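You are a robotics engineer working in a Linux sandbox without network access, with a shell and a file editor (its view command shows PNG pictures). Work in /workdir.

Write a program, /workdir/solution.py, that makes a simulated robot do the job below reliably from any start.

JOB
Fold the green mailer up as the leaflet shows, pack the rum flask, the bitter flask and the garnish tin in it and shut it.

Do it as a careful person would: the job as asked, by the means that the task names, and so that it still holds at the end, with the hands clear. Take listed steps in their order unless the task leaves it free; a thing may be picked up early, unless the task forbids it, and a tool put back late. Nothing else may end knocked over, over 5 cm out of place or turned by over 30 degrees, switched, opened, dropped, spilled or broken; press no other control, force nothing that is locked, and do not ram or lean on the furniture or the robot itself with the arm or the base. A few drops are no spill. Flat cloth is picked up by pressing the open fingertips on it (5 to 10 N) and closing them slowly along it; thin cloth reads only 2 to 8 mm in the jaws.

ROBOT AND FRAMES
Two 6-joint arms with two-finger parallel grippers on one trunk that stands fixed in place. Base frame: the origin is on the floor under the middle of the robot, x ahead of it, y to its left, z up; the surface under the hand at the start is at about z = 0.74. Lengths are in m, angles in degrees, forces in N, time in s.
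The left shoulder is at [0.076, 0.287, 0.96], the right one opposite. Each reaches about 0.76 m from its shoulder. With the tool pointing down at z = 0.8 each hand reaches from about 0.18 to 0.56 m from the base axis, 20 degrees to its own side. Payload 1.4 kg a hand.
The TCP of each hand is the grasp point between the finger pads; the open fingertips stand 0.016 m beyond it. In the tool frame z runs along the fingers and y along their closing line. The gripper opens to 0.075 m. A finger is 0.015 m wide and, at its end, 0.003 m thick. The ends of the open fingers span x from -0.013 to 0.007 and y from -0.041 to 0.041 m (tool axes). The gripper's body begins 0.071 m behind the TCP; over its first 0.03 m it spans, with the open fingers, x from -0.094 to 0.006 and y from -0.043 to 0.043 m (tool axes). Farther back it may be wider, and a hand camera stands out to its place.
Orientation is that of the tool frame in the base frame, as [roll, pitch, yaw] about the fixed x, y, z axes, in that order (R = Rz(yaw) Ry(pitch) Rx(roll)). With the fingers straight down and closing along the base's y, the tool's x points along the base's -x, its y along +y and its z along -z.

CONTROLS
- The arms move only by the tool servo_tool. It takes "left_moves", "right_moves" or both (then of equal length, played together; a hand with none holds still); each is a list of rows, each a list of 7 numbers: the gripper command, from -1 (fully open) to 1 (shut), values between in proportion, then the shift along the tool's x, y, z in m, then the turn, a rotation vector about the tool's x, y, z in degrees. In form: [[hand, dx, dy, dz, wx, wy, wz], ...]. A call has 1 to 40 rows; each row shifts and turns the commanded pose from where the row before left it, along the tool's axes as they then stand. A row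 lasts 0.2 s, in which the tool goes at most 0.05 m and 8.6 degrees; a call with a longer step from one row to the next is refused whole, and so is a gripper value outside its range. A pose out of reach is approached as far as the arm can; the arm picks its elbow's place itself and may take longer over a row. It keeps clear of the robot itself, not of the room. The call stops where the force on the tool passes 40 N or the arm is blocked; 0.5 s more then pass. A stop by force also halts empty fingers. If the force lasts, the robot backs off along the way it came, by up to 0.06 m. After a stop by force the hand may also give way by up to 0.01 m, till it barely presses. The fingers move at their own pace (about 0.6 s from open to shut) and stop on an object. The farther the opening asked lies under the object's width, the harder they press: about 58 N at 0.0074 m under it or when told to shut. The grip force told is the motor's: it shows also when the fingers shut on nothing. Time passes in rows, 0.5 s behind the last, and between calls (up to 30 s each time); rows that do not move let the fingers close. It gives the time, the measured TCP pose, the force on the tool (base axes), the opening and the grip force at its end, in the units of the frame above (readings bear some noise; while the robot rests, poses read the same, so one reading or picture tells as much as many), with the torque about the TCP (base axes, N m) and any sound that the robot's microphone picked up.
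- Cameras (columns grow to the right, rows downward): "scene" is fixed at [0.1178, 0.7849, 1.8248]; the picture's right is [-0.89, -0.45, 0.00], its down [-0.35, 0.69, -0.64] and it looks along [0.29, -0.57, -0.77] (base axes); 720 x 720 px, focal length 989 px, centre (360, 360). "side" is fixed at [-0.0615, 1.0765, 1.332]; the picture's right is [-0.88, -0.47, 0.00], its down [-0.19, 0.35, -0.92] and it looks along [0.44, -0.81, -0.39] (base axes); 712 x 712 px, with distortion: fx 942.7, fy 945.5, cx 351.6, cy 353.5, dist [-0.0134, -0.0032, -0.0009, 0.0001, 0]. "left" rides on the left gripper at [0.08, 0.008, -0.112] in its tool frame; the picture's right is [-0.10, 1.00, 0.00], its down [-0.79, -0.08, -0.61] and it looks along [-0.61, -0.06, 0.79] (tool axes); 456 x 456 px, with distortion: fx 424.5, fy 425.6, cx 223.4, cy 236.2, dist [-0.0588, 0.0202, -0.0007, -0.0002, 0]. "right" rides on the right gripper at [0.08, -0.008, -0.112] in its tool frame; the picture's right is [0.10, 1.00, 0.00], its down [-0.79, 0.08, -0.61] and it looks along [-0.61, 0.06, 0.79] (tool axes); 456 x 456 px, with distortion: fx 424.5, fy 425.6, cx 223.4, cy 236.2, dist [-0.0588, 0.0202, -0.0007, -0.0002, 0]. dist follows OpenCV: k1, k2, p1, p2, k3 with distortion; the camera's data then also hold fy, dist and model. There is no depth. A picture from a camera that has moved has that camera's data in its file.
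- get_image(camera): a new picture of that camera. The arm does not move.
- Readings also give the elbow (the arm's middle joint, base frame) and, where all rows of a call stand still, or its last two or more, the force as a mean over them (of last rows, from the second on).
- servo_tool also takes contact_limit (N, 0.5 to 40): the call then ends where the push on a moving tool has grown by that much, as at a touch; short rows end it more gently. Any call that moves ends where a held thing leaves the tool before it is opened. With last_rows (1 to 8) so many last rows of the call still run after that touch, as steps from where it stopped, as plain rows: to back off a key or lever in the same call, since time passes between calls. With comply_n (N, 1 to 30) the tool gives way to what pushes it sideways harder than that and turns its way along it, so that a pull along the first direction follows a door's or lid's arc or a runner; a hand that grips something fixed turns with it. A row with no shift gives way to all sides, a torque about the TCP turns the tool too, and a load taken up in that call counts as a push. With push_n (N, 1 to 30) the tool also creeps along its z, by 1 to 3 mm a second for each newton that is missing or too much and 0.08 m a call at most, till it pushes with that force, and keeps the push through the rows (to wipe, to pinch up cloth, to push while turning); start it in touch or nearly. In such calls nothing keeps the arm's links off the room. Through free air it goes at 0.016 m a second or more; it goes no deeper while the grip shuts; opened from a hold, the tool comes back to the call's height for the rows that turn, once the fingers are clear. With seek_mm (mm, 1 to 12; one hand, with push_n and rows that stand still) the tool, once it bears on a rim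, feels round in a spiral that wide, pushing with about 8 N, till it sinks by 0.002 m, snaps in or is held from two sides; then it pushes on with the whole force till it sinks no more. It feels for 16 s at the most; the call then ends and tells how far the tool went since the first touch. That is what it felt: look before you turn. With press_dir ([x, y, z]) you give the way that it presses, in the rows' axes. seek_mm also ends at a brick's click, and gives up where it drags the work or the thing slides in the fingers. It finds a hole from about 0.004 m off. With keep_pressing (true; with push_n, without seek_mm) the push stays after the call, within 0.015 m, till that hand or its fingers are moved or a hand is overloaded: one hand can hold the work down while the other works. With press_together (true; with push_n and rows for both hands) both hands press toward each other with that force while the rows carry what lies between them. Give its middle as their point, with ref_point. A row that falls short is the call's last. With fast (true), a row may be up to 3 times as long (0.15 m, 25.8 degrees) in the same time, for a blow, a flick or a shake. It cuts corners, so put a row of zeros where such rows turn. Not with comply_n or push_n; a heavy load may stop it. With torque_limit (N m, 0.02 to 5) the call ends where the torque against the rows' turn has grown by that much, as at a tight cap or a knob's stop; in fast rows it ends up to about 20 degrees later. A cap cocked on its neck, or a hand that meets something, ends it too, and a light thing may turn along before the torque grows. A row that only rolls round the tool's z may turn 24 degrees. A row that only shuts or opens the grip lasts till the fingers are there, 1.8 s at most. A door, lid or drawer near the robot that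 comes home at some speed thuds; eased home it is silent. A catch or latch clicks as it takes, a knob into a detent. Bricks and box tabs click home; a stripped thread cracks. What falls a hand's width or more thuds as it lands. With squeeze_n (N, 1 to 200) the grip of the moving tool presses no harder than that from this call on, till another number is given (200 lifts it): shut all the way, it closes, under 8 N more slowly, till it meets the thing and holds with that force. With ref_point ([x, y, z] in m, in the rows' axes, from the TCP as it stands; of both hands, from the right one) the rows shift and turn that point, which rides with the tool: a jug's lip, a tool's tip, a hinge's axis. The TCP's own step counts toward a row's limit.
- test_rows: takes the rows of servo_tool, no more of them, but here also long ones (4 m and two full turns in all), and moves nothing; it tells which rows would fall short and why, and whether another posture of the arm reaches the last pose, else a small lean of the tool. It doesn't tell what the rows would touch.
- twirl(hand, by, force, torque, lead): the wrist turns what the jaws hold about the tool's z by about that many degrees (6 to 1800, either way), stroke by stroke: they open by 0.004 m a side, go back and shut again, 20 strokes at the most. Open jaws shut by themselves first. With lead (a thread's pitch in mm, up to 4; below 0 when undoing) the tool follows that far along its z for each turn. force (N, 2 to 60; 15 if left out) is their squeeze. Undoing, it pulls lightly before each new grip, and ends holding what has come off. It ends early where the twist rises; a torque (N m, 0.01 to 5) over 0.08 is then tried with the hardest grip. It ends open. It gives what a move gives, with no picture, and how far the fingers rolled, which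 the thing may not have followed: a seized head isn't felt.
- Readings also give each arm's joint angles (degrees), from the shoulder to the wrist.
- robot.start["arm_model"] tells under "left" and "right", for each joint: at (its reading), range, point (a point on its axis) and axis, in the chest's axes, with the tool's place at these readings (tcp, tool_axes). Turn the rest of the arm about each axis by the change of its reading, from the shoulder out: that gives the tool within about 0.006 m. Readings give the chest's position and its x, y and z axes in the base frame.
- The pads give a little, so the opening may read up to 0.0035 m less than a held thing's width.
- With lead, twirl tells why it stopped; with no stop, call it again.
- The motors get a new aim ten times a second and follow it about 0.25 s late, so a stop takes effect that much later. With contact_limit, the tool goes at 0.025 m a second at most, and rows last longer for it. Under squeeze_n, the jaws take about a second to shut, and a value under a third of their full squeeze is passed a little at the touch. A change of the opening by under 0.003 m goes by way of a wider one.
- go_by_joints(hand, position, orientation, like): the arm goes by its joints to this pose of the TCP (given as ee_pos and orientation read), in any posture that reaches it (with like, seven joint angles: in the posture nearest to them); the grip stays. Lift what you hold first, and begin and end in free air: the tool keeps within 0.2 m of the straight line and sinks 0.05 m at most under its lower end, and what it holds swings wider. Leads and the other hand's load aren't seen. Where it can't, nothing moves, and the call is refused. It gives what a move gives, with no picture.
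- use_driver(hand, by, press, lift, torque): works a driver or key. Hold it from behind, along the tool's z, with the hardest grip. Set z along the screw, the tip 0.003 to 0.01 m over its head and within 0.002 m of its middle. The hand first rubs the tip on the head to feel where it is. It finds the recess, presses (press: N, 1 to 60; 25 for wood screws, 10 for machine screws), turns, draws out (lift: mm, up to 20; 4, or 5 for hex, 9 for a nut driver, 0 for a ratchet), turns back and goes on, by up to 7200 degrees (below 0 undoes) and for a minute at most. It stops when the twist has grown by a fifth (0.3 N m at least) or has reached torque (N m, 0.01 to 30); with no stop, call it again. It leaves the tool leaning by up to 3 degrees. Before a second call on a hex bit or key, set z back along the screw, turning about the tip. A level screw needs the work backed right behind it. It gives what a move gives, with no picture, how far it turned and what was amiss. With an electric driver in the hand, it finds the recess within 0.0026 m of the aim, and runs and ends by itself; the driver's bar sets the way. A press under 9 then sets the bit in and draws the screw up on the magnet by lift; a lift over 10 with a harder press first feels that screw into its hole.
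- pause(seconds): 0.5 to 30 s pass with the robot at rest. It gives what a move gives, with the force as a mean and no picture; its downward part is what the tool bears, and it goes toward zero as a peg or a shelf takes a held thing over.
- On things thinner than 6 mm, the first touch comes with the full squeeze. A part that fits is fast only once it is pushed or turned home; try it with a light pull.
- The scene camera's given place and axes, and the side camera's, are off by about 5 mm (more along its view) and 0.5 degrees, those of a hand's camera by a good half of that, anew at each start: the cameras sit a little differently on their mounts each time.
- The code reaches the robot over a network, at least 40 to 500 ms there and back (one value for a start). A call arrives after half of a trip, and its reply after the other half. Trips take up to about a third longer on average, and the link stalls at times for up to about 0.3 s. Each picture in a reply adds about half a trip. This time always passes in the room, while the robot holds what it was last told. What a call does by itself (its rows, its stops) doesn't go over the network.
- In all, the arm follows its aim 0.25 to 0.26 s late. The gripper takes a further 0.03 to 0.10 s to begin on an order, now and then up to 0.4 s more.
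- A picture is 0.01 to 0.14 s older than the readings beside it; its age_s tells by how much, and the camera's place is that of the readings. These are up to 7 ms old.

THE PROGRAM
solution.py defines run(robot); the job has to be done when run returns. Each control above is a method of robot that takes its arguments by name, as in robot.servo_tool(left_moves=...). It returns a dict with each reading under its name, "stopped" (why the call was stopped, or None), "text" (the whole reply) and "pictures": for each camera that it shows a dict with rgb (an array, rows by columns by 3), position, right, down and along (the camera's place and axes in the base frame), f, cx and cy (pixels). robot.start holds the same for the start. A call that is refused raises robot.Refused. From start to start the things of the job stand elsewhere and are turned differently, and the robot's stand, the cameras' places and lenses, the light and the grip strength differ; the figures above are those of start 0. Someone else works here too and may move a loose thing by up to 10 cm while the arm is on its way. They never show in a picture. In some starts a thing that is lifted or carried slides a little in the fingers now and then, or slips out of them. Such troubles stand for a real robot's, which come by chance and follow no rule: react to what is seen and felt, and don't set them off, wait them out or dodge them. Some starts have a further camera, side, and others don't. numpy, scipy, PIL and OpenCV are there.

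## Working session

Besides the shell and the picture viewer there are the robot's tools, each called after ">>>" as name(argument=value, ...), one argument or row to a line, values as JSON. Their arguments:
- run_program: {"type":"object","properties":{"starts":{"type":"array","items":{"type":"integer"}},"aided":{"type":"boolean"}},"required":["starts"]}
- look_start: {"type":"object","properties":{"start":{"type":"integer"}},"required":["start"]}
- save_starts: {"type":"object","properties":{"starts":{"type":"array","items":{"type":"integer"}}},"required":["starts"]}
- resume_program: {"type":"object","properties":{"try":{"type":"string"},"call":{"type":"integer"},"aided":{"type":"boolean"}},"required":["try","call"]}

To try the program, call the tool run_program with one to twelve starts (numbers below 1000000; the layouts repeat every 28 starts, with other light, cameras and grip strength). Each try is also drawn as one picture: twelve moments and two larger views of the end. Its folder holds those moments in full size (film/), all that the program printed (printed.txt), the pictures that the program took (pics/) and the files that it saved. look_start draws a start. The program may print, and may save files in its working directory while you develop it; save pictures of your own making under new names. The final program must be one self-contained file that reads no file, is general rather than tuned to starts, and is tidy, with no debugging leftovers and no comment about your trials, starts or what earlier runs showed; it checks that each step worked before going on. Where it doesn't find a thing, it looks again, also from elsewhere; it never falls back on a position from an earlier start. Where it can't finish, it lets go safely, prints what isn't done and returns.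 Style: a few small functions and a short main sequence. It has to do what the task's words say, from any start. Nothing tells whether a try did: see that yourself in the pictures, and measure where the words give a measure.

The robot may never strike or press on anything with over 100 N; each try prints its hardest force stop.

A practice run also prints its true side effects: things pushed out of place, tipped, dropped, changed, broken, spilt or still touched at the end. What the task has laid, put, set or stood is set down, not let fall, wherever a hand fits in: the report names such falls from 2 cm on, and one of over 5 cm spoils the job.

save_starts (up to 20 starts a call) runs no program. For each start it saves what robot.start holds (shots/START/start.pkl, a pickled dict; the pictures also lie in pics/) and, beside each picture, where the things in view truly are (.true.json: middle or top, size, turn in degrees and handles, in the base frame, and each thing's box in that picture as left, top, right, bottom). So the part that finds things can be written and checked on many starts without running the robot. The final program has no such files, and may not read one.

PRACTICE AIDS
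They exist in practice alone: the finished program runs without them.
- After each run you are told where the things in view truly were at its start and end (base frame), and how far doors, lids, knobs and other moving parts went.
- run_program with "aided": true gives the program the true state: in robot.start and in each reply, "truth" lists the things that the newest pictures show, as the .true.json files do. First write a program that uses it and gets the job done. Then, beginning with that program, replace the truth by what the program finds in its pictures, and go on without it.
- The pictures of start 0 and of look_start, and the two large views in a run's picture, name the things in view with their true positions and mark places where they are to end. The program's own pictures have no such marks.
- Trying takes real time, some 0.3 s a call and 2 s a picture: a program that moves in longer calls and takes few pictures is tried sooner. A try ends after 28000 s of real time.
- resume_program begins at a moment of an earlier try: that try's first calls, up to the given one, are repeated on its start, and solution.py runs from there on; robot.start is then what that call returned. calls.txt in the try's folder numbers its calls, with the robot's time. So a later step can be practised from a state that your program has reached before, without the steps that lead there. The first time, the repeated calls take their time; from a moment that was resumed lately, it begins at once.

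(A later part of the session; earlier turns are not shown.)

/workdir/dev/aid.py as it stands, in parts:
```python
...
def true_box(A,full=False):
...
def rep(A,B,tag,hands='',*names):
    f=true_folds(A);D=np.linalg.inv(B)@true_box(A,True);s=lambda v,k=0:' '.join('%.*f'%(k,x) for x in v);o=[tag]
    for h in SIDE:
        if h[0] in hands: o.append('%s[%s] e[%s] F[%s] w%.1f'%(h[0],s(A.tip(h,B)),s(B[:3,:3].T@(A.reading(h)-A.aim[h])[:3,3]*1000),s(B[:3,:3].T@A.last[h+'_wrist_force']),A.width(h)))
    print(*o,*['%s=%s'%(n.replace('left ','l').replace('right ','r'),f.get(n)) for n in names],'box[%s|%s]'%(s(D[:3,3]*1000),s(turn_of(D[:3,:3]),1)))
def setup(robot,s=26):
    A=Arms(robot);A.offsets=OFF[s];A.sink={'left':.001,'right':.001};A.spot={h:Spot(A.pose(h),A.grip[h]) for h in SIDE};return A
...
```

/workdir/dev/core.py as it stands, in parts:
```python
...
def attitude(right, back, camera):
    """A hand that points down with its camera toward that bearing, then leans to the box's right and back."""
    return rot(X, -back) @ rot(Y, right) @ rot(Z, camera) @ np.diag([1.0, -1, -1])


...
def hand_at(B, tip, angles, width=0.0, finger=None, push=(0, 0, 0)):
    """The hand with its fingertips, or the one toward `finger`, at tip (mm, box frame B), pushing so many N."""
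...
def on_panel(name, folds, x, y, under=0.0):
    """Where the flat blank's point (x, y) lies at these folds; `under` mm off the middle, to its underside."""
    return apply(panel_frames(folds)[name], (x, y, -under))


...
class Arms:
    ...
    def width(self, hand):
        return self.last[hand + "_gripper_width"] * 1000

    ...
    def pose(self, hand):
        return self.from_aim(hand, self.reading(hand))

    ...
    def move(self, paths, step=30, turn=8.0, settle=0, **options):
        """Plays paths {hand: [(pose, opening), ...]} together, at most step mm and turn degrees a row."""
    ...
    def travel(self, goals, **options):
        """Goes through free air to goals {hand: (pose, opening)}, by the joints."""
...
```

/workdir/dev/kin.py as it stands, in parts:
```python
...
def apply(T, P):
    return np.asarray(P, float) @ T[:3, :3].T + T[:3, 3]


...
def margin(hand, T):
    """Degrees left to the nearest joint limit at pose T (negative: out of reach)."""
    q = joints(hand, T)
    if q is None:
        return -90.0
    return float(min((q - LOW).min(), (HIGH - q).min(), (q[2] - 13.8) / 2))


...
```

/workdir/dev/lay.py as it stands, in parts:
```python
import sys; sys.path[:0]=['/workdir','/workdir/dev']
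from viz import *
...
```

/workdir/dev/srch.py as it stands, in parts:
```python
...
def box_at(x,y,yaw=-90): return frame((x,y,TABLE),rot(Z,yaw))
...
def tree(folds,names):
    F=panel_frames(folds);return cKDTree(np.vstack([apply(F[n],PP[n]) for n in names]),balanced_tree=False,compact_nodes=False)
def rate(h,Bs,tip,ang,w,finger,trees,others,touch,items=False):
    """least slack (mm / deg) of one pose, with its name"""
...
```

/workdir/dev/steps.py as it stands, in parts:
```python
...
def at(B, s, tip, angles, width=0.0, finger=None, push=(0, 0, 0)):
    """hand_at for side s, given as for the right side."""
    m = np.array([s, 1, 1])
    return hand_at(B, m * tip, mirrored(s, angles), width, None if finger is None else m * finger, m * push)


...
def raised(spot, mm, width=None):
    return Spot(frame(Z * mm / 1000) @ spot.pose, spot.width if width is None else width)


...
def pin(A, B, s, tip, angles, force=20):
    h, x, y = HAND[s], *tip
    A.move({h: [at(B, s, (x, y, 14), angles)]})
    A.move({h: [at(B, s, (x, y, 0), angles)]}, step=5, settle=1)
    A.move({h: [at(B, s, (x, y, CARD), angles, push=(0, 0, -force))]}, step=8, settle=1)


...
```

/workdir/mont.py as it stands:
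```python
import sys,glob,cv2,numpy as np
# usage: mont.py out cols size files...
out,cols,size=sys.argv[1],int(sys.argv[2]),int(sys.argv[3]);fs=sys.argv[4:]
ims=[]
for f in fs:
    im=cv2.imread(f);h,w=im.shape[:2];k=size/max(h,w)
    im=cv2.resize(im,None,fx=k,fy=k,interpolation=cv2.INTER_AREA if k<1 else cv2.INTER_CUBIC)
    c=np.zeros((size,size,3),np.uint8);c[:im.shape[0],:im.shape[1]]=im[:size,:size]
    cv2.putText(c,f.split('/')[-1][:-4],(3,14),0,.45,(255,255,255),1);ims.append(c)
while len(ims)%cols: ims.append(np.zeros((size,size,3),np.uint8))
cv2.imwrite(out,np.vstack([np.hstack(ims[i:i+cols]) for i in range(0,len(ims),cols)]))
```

```bash
cd /workdir; head -5 runs/023_start26/printed.txt; ls runs/023_start26/pics runs/023_start26/film; python3 mont.py /tmp/m.png 2 600 runs/023_start26/pics/*side*.png runs/023_start26/film/*10*
```

```text
sq l[-35 -87 -2] e[-8 -2 8] F[-0 -5 20] w67.2 front=0.0 box[-0 -1 0|0.3 0.0 0.0]
rot l[-36 -76 11] e[-10 -28 17] F[-3 -7 12] w46.2 front=3.2 box[1 -0 0|0.2 0.0 0.0]
sq l[-35 -87 -2] e[-9 -2 8] F[0 -3 20] w67.5 front=3.1 box[-0 -1 0|0.2 0.0 0.0]
rot l[-36 -78 12] e[-11 -29 19] F[-2 -9 12] w51.4 front=8.3 box[-0 3 0|0.2 0.0 0.0]
sq l[-35 -87 -2] e[-8 -2 8] F[2 -2 19] w67.2 front=8.2 box[-0 -1 0|0.2 0.0 0.2]
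runs/023_start26/film:
00_0s.png
01_6s.png
02_18s.png
03_24s.png
04_29s.png
05_42s.png
06_47s.png
07_59s.png
08_66s.png
09_72s.png
10_83s.png
11_85s.png

runs/023_start26/pics:
000_left.json
000_left.png
000_right.json
000_right.png
000_scene.json
000_scene.png
000_side.json
000_side.png
051_side.json
051_side.png
```

View /tmp/m.png

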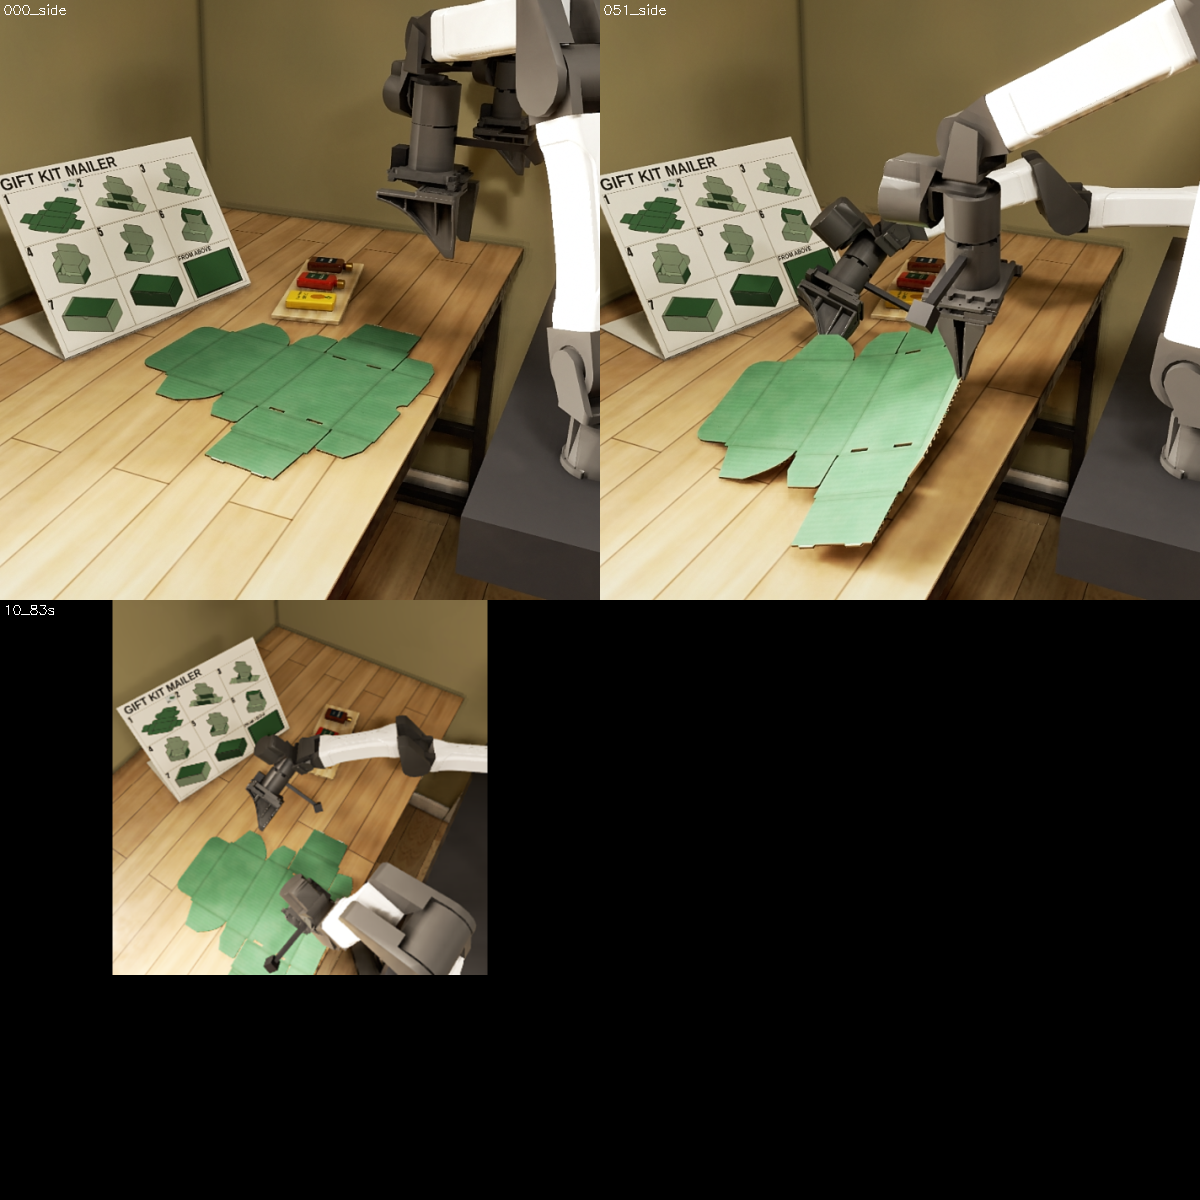

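```bash
cd /workdir; cat > solution.py <<'E'
import sys,pickle; sys.path[:0]=['/workdir/dev']
from steps import *
def run(robot):
    A=setup(robot);B=true_box(A);h='left'
    base=(35,-20,-90)
    A.travel({'right':at(B,1,(30,0,70),base),h:at(B,-1,(245,0,60),(10,0,-90))});pin(A,B,1,(30,0),base,22);rep(A,B,'pin','r')
    N=('left outer','left top','left inner')
    def E(a,d,l,f=0):
        u=np.array([np.cos(np.radians(a)),0,np.sin(np.radians(a))])
        return at(B,-1,np.array([98.2,0,0])+u*(131.4+2+d)+(0,0,-1.5),(l,0,-90),push=-f*u)
    for lean,f,top in((8,6,14),(20,6,14),(35,6,14),(8,9,40)):
        A.move({h:[raised(E(0,10,lean),10)]});A.move({h:[raised(E(0,8,lean),-2)]},step=5,settle=1)
        A.move({h:[raised(E(0,-1,lean),-2),raised(E(0,0,lean,f),-2)]},step=4,settle=1);rep(A,B,'push%d'%lean,'l',*N)
        for a in ((4,8,14),(20,26),(33,40))[:1 if top<20 else 3]:
            A.move({h:[E(b,0,lean,f) for b in a]},step=20);rep(A,B,'lift%d'%a[-1],'l',*N)
        A.move({h:[E(top,25,lean)]},settle=1);rep(A,B,'off','l',*N);B=true_box(A)
E
```

```text
(no output)
```

>>> run_program(
  starts=[26],
  aided=true,
)

```text
start 26: the program ran to its end; ended at 40 s after 26 calls; force stops 0; side effects: gift box is still touched; picture: runs/024_start26/film.png
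truly, at the start (base frame, m): green mailer middle [0.434, 0.072, 0.741], turned -97.0 degrees; rum flask middle [0.603, -0.36, 0.76], turned 101.0 degrees; green mailer inside top [0.437, 0.071, 0.743], turned -97.0 degrees; bitter flask middle [0.585, -0.27, 0.76], turned 97.0 degrees; garnish tin middle [0.567, -0.18, 0.759], turned 104.0 degrees; green mailer front wall middle [0.346, 0.082, 0.741], turned to 0.0 degrees (shut 90.0, open 0.0); green mailer right front ear middle [0.334, -0.038, 0.741], turned to -0.0 degrees (shut 90.0, open 0.0); green mailer left front ear middle [0.361, 0.201, 0.741], turned to -0.0 degrees (shut 90.0, open 0.0); green mailer right outer wall middle [0.419, -0.058, 0.741], turned to -0.0 degrees (shut 90.0, open 0.0); green mailer right wall top middle [0.415, -0.092, 0.741], turned to 0.0 degrees (shut 90.0, open 0.0); green mailer right inner wall middle [0.411, -0.126, 0.741], turned to 0.0 degrees (shut 90.0, open 0.0); green mailer left outer wall middle [0.448, 0.201, 0.741], turned to -0.0 degrees (shut 90.0, open 0.0); green mailer back wall middle [0.521, 0.062, 0.741], turned to -0.0 degrees (shut 90.0, open 0.0); green mailer right back ear middle [0.506, -0.057, 0.741], turned to 0.0 degrees (shut 90.0, open 0.0); green mailer left wall top middle [0.452, 0.235, 0.741], turned to 0.0 degrees (shut 90.0, open 0.0); green mailer left inner wall middle [0.456, 0.269, 0.741], turned to 0.0 degrees (shut 90.0, open 0.0)
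truly, at the end (base frame, m): green mailer middle [0.435, 0.074, 0.741], turned -97.0 degrees; rum flask middle [0.603, -0.36, 0.76], turned 101.0 degrees; green mailer inside top [0.439, 0.073, 0.743], turned -97.0 degrees; bitter flask middle [0.585, -0.27, 0.76], turned 97.0 degrees; garnish tin middle [0.567, -0.18, 0.759], turned 104.0 degrees; green mailer right outer wall middle [0.42, -0.056, 0.742], turned to 0.2 degrees (shut 90.0, open 0.0); green mailer front wall middle [0.348, 0.084, 0.742], turned to 0.1 degrees (shut 90.0, open 0.0); green mailer back wall middle [0.522, 0.063, 0.742], turned to 0.0 degrees (shut 90.0, open 0.0); green mailer right front ear middle [0.335, -0.036, 0.742], turned to 0.0 degrees (shut 90.0, open 0.0); green mailer left inner wall middle [0.458, 0.271, 0.742], turned to -0.1 degrees (shut 90.0, open 0.0); green mailer right back ear middle [0.507, -0.056, 0.742], turned to 0.0 degrees (shut 90.0, open 0.0); green mailer right wall top middle [0.416, -0.09, 0.742], turned to -0.0 degrees (shut 90.0, open 0.0); green mailer left wall top middle [0.454, 0.237, 0.742], turned to -0.3 degrees (shut 90.0, open 0.0); green mailer left outer wall middle [0.45, 0.203, 0.742], turned to 0.3 degrees (shut 90.0, open 0.0); green mailer right inner wall middle [0.412, -0.124, 0.742], turned to -0.0 degrees (shut 90.0, open 0.0); green mailer left back ear middle [0.535, 0.183, 0.742], turned to 0.0 degrees (shut 90.0, open 0.0)
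truly, parts that move: green mailer front wall turns from 90 (shut) to 0 (open) degrees: 0 at the start, 0 to 0.1 on the way, 0.1 at the end; green mailer right front ear turns from 90 (shut) to 0 (open) degrees: -0 at the start, -0 to -0 on the way, 0 at the end; green mailer left front ear turns from 90 (shut) to 0 (open) degrees: -0 at the start, -0 to -0 on the way, 0 at the end; green mailer right outer wall turns from 90 (shut) to 0 (open) degrees: -0 at the start, -0 to 0.2 on the way, 0.2 at the end; green mailer right wall top turns from 90 (shut) to 0 (open) degrees: 0 at the start, 0 to 0 on the way, -0 at the end; green mailer right inner wall turns from 90 (shut) to 0 (open) degrees: 0 at the start, 0 to 0 on the way, -0 at the end; green mailer left outer wall turns from 90 (shut) to 0 (open) degrees: -0 at the start, -0 to 0.3 on the way, 0.3 at the end; green mailer back wall turns from 90 (shut) to 0 (open) degrees: -0 at the start, -0 to -0 on the way, 0 at the end
pin r[32 -2 -2] e[-35 16 34] F[4 -3 24] w0.0 box[-2 1 0|-0.2 0.0 -0.1]
push8 l[-236 0 -2] e[-4 0 1] F[-4 4 1] w0.0 louter=0.0 ltop=-0.0 linner=-0.0 box[-2 1 0|-0.2 0.1 -0.1]
lift14 l[-213 -1 30] e[-4 -1 -2] F[-0 -1 -2] w0.0 louter=0.0 ltop=0.2 linner=0.4 box[-2 1 0|-0.2 0.0 -0.1]
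off l[-252 -0 37] e[0 -0 -0] F[-0 -0 -1] w0.0 louter=0.0 ltop=0.2 linner=0.4 box[-2 1 0|-0.2 0.0 -0.1]
push20 l[-237 0 -2] e[-5 0 1] F[-4 2 3] w0.0 louter=0.0 ltop=0.2 linner=0.4 box[0 0 0|-0.2 0.0 -0.0]
lift14 l[-211 -0 33] e[1 0 -1] F[-0 -0 -2] w0.0 louter=0.1 ltop=0.2 linner=0.4 box[0 0 0|-0.2 0.1 -0.0]
off l[-251 0 37] e[1 0 0] F[1 -4 -0] w0.0 louter=0.1 ltop=0.2 linner=0.4 box[-0 -0 0|-0.2 0.0 0.0]
push35 l[-236 0 -2] e[-4 0 2] F[-3 0 4] w0.0 louter=0.1 ltop=0.2 linner=0.4 box[0 0 0|-0.1 0.0 -0.0]
lift14 l[-215 -0 33] e[-1 -0 -2] F[2 -4 1] w0.0 louter=0.1 ltop=0.2 linner=0.3 box[-0 0 0|-0.1 0.0 0.0]
off l[-252 0 37] e[-0 0 1] F[4 -6 0] w0.0 louter=0.1 ltop=0.2 linner=0.3 box[-0 0 0|-0.1 -0.0 0.0]
push8 l[-236 0 -3] e[-4 0 0] F[-3 4 2] w0.0 louter=0.1 ltop=0.2 linner=0.3 box[0 0 0|-0.1 0.0 0.0]
lift14 l[-204 -1 31] e[-3 -1 -2] F[-0 -1 -2] w0.0 louter=0.3 ltop=-0.3 linner=-0.1 box[0 0 0|0.0 -0.0 -0.0]
lift26 l[-194 -1 56] e[-0 -1 -1] F[-0 3 -2] w0.0 louter=0.3 ltop=-0.3 linner=-0.1 box[0 0 0|0.0 -0.0 -0.0]
lift40 l[-181 0 81] e[-0 0 -2] F[0 -1 -1] w0.0 louter=0.3 ltop=-0.3 linner=-0.1 box[0 0 0|0.0 -0.0 -0.0]
off l[-219 1 100] e[0 1 -0] F[0 -3 -0] w0.0 louter=0.3 ltop=-0.3 linner=-0.1 box[0 0 0|0.0 -0.0 -0.0]
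```

```bash
cd /workdir; cat > solution.py <<'E'
import sys,pickle; sys.path[:0]=['/workdir/dev']
from steps import *
def run(robot):
    A=setup(robot);B=true_box(A);h='left'
    base=(35,-20,-90)
    A.travel({'right':at(B,1,(30,0,70),base),h:at(B,-1,(245,0,60),(10,0,-90),70)});pin(A,B,1,(30,0),base,22);rep(A,B,'pin','r')
    N=('left outer','left top','left inner');B=true_box(A)
    def E(a,d,l,f=0):
        u=np.array([np.cos(np.radians(a)),0,np.sin(np.radians(a))])
        return at(B,-1,np.array([98.2,0,0])+u*(131.4+d)+(0,0,-1.5),(l,0,-90),70,X,push=-f*u)
    for lean,f,top in((6,8,14),(15,8,14),(30,8,14),(45,8,14),(6,13,40)):
        A.move({h:[raised(E(0,10,lean),10)]});A.move({h:[raised(E(0,8,lean),-2)]},step=5,settle=1)
        A.move({h:[raised(E(0,-1,lean),-2),raised(E(0,0,lean,f),-2)]},step=4,settle=1);rep(A,B,'push%d'%lean,'l',*N);print('  pad',(apply(np.linalg.inv(B)@A.pose(h),TIP+Y*np.sign(attitude(-lean,0,-90)[0,1])*-A.width(h)/2000)*1000).round(1))
        for a in ((4,8,14),(20,26),(33,40))[:1 if top<20 else 3]:
            A.move({h:[E(b,0,lean,f) for b in a]},step=20);rep(A,B,'lift%d'%a[-1],'l',*N)
        A.move({h:[E(top,25,lean)]},settle=1);B=true_box(A)
E
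```

```text
(no output)
```

>>> run_program(
  starts=[26],
  aided=true,
)

```text
start 26: the program ran to its end; ended at 48 s after 31 calls; force stops 0; side effects: gift box is still touched; picture: runs/025_start26/film.png
truly, at the start (base frame, m): green mailer middle [0.434, 0.072, 0.741], turned -97.0 degrees; rum flask middle [0.603, -0.36, 0.76], turned 101.0 degrees; green mailer inside top [0.437, 0.071, 0.743], turned -97.0 degrees; bitter flask middle [0.585, -0.27, 0.76], turned 97.0 degrees; garnish tin middle [0.567, -0.18, 0.759], turned 104.0 degrees; green mailer front wall middle [0.346, 0.082, 0.741], turned to 0.0 degrees (shut 90.0, open 0.0); green mailer right front ear middle [0.334, -0.038, 0.741], turned to -0.0 degrees (shut 90.0, open 0.0); green mailer left front ear middle [0.361, 0.201, 0.741], turned to -0.0 degrees (shut 90.0, open 0.0); green mailer right outer wall middle [0.419, -0.058, 0.741], turned to -0.0 degrees (shut 90.0, open 0.0); green mailer right wall top middle [0.415, -0.092, 0.741], turned to 0.0 degrees (shut 90.0, open 0.0); green mailer right inner wall middle [0.411, -0.126, 0.741], turned to 0.0 degrees (shut 90.0, open 0.0); green mailer left outer wall middle [0.448, 0.201, 0.741], turned to -0.0 degrees (shut 90.0, open 0.0); green mailer back wall middle [0.521, 0.062, 0.741], turned to -0.0 degrees (shut 90.0, open 0.0); green mailer right back ear middle [0.506, -0.057, 0.741], turned to 0.0 degrees (shut 90.0, open 0.0); green mailer left wall top middle [0.452, 0.235, 0.741], turned to 0.0 degrees (shut 90.0, open 0.0); green mailer left inner wall middle [0.456, 0.269, 0.741], turned to 0.0 degrees (shut 90.0, open 0.0)
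truly, at the end (base frame, m): green mailer middle [0.435, 0.074, 0.741], turned -97.0 degrees; rum flask middle [0.603, -0.36, 0.76], turned 101.0 degrees; green mailer inside top [0.439, 0.073, 0.743], turned -97.0 degrees; bitter flask middle [0.585, -0.27, 0.76], turned 97.0 degrees; garnish tin middle [0.567, -0.18, 0.759], turned 104.0 degrees; green mailer right outer wall middle [0.42, -0.056, 0.742], turned to 0.1 degrees (shut 90.0, open 0.0); green mailer front wall middle [0.348, 0.084, 0.742], turned to 0.2 degrees (shut 90.0, open 0.0); green mailer left inner wall middle [0.457, 0.268, 0.762], turned to 12.8 degrees (shut 90.0, open 0.0); green mailer back wall middle [0.522, 0.063, 0.742], turned to 0.0 degrees (shut 90.0, open 0.0); green mailer right front ear middle [0.335, -0.036, 0.742], turned to 0.0 degrees (shut 90.0, open 0.0); green mailer left wall top middle [0.454, 0.237, 0.748], turned to 6.2 degrees (shut 90.0, open 0.0); green mailer right back ear middle [0.507, -0.056, 0.742], turned to 0.0 degrees (shut 90.0, open 0.0); green mailer right wall top middle [0.416, -0.09, 0.742], turned to -0.0 degrees (shut 90.0, open 0.0); green mailer left outer wall middle [0.45, 0.203, 0.744], turned to 5.4 degrees (shut 90.0, open 0.0); green mailer right inner wall middle [0.412, -0.124, 0.742], turned to -0.0 degrees (shut 90.0, open 0.0); green mailer left back ear middle [0.535, 0.183, 0.742], turned to 0.0 degrees (shut 90.0, open 0.0)
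truly, parts that move: green mailer front wall turns from 90 (shut) to 0 (open) degrees: 0 at the start, 0 to 0.2 on the way, 0.2 at the end; green mailer right front ear turns from 90 (shut) to 0 (open) degrees: -0 at the start, -0 to -0 on the way, 0 at the end; green mailer left front ear turns from 90 (shut) to 0 (open) degrees: -0 at the start, -0 to -0 on the way, 0 at the end; green mailer right outer wall turns from 90 (shut) to 0 (open) degrees: -0 at the start, -0 to 0.1 on the way, 0.1 at the end; green mailer right wall top turns from 90 (shut) to 0 (open) degrees: 0 at the start, 0 to 0 on the way, -0 at the end; green mailer right inner wall turns from 90 (shut) to 0 (open) degrees: 0 at the start, 0 to 0 on the way, -0 at the end; green mailer left outer wall turns from 90 (shut) to 0 (open) degrees: -0 at the start, -0 to 24.8 on the way, 5.4 at the end; green mailer back wall turns from 90 (shut) to 0 (open) degrees: -0 at the start, -0 to -0 on the way, 0 at the end
pin r[32 -3 -2] e[-36 15 34] F[4 -2 23] w0.0 box[-2 1 0|-0.2 0.0 -0.1]
push6 l[-198 0 0] e[-3 0 0] F[-2 3 2] w69.9 louter=0.0 ltop=-0.0 linner=-0.0 box[0 0 0|-0.2 0.1 -0.0]
  pad [-233.1    0.6   -2.6]
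lift14 l[-172 -1 34] e[-5 -0 -2] F[0 0 -2] w69.8 louter=0.3 ltop=-0.2 linner=-0.1 box[0 0 0|0.0 -0.0 -0.0]
push15 l[-202 -0 6] e[-5 -0 0] F[-4 -0 2] w69.9 louter=0.3 ltop=-0.2 linner=-0.1 box[-0 -0 0|0.0 -0.0 -0.0]
  pad [-2.356e+02 -1.000e-01 -2.400e+00]
lift14 l[-171 -1 42] e[-3 -0 -2] F[-0 2 -3] w69.8 louter=0.0 ltop=-0.1 linner=0.1 box[-0 -0 0|0.0 0.0 -0.0]
push30 l[-207 0 15] e[-7 0 1] F[-7 4 5] w69.9 louter=0.0 ltop=-0.1 linner=0.1 box[-0 0 0|0.0 0.0 0.0]
  pad [-237.1    0.3   -2. ]
lift14 l[-176 -1 53] e[-1 -0 -2] F[0 -1 -2] w69.8 louter=0.0 ltop=-0.1 linner=0.0 box[-0 0 0|0.0 0.0 0.0]
push45 l[-210 -0 23] e[-5 -0 2] F[-7 3 6] w69.7 louter=0.0 ltop=-0.1 linner=0.0 box[-0 0 0|0.0 0.0 0.0]
  pad [-2.347e+02 -2.000e-01 -9.000e-01]
lift14 l[-198 0 53] e[-12 -1 -10] F[-8 6 -2] w70.0 louter=4.5 ltop=7.0 linner=6.7 box[-0 0 0|-0.1 -0.0 -0.0]
push6 l[-198 0 0] e[-3 0 0] F[-2 3 1] w70.1 louter=0.2 ltop=0.0 linner=0.2 box[0 0 0|-0.1 -0.0 -0.0]
  pad [-233.     0.3   -2.8]
lift14 l[-184 -1 32] e[-31 0 -6] F[-8 3 0] w70.8 louter=-0.0 ltop=13.6 linner=13.8 box[0 0 0|-0.1 -0.1 -0.0]
lift26 l[-156 -1 58] e[-11 -1 -4] F[-3 1 0] w70.2 louter=7.3 ltop=22.1 linner=34.8 box[0 0 0|-0.1 -0.0 -0.0]
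lift40 l[-137 -1 82] e[-6 -1 -3] F[-1 -5 -1] w70.2 louter=24.7 ltop=20.6 linner=31.4 box[0 0 0|-0.1 -0.0 -0.0]
```

```bash
cd /workdir; cat > /tmp/s3.py <<'E'
import sys,time; sys.path[:0]=['/workdir/dev']
from srch import *
for yaw in ((0,) if sys.argv[1]=='a' else (-25,)):
    B=box_at(.44,.21,yaw) if yaw==0 else box_at(.43,.23,yaw);print('yaw',yaw)
    for a in(0,-27): print('ratchet',a,round(margin('left',hand_at(B,(-20,224,3),(0,a,180),75,-Y).pose)))
    f={'back':128,'front':44,'flap':14,'lid':5}
    tr=tree(f,list(PANELS))
    for p in((0,0,3),(-40,-10,3),(30,-10,3)):
        res=[(rate('right',[B],p,a,0,None,[tr,tree(f,[n for n in PANELS if n!='base']),[]],None,5),a) for a in itertools.product(range(-60,46,15),range(-55,-19,5),range(-240,61,15))]
        print('pin',p,[(round(r[0]),r[1],a) for r,a in sorted(res,reverse=True)[:4]])
    for ang in((0,50,180),(-20,50,180),(-35,50,180),(-35,45,200),(-45,30,220)):
        print(ang,[round(margin('left',hand_at(B,on_panel('flap',{'back':a,'flap':12},-30,272,8),ang).pose)) for a in(0,10,20,30,45,60,75,90,110,130)])
    for ang in((-20,30,180),(-10,15,180),(-10,0,180)):
        print(ang,[round(margin('left',hand_at(B,on_panel('flap',{'back':a,'flap':12},-30,260,8),ang).pose)) for a in(0,10,20,30,45,60,75,90,110,130)])
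E
python3 /tmp/s3.py a > /tmp/o1 & python3 /tmp/s3.py b > /tmp/o2; wait; cat /tmp/o1 /tmp/o2
```

```text
yaw 0
ratchet 0 35
ratchet -27 41
pin (0, 0, 3) [(-3, 'body', (0, -45, -180)), (-3, 'body', (-45, -40, -75)), (-3, 'body', (-45, -25, -240)), (-3, 'body', (-15, -20, -15))]
pin (-40, -10, 3) [(-2, 'body', (-30, -45, -90)), (-3, 'body', (-45, -40, -75)), (-3, 'body', (-30, -40, -210)), (-3, 'body', (-30, -35, -225))]
pin (30, -10, 3) [(-3, 'body', (-15, -30, -180)), (-3, 'body', (-30, -45, -90)), (-3, 'body', (-30, -35, -120)), (-3, 'body', (-15, -35, -60))]
(0, 50, 180) [-90, -90, -90, -90, -23, -17, -10, 0, 18, 38]
(-20, 50, 180) [16, 12, 10, 10, 11, 15, 23, 36, 39, 45]
(-35, 50, 180) [30, 30, 30, 30, 30, 30, 32, 36, 42, 35]
(-35, 45, 200) [34, 34, 33, 33, 33, 34, 36, 40, 42, 35]
(-45, 30, 220) [38, 38, 38, 39, 41, 44, 44, 39, 33, 29]
(-20, 30, 180) [38, 38, 38, 34, 31, 31, 33, 38, 48, 50]
(-10, 15, 180) [38, 38, 37, 32, 27, 24, 23, 24, 30, 38]
(-10, 0, 180) [44, 43, 42, 41, 35, 29, 25, 23, 24, 29]
yaw -25
ratchet 0 9
ratchet -27 33
pin (0, 0, 3) [(-3, 'body', (15, -40, -45)), (-3, 'body', (-15, -40, -75)), (-3, 'body', (-15, -45, -180)), (-3, 'body', (-15, -30, -180))]
pin (-40, -10, 3) [(-2, 'body', (-30, -45, -90)), (-3, 'body', (-15, -35, -60)), (-3, 'body', (0, -55, -45)), (-3, 'body', (0, -35, -45))]
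pin (30, -10, 3) [(-3, 'body', (-30, -45, -90)), (-3, 'body', (-15, -30, -180)), (-3, 'body', (-30, -35, -120)), (-3, 'body', (-15, -35, -60))]
(0, 50, 180) [-90, -90, -90, -90, -90, -90, -90, -90, -17, 3]
(-20, 50, 180) [-90, -90, -90, -90, -90, -90, -30, -9, 12, 35]
(-35, 50, 180) [-90, -90, -90, -90, -90, -13, 2, 16, 30, 32]
(-35, 45, 200) [-90, -90, -90, -90, -90, -5, 7, 20, 34, 37]
(-45, 30, 220) [13, 15, 18, 21, 27, 32, 37, 39, 43, 33]
(-20, 30, 180) [-90, -90, -90, -90, -90, -4, 4, 13, 26, 42]
(-10, 15, 180) [-90, -90, -90, -90, -1, 2, 6, 11, 20, 32]
(-10, 0, 180) [25, 24, 24, 24, 22, 20, 19, 21, 26, 34]
```

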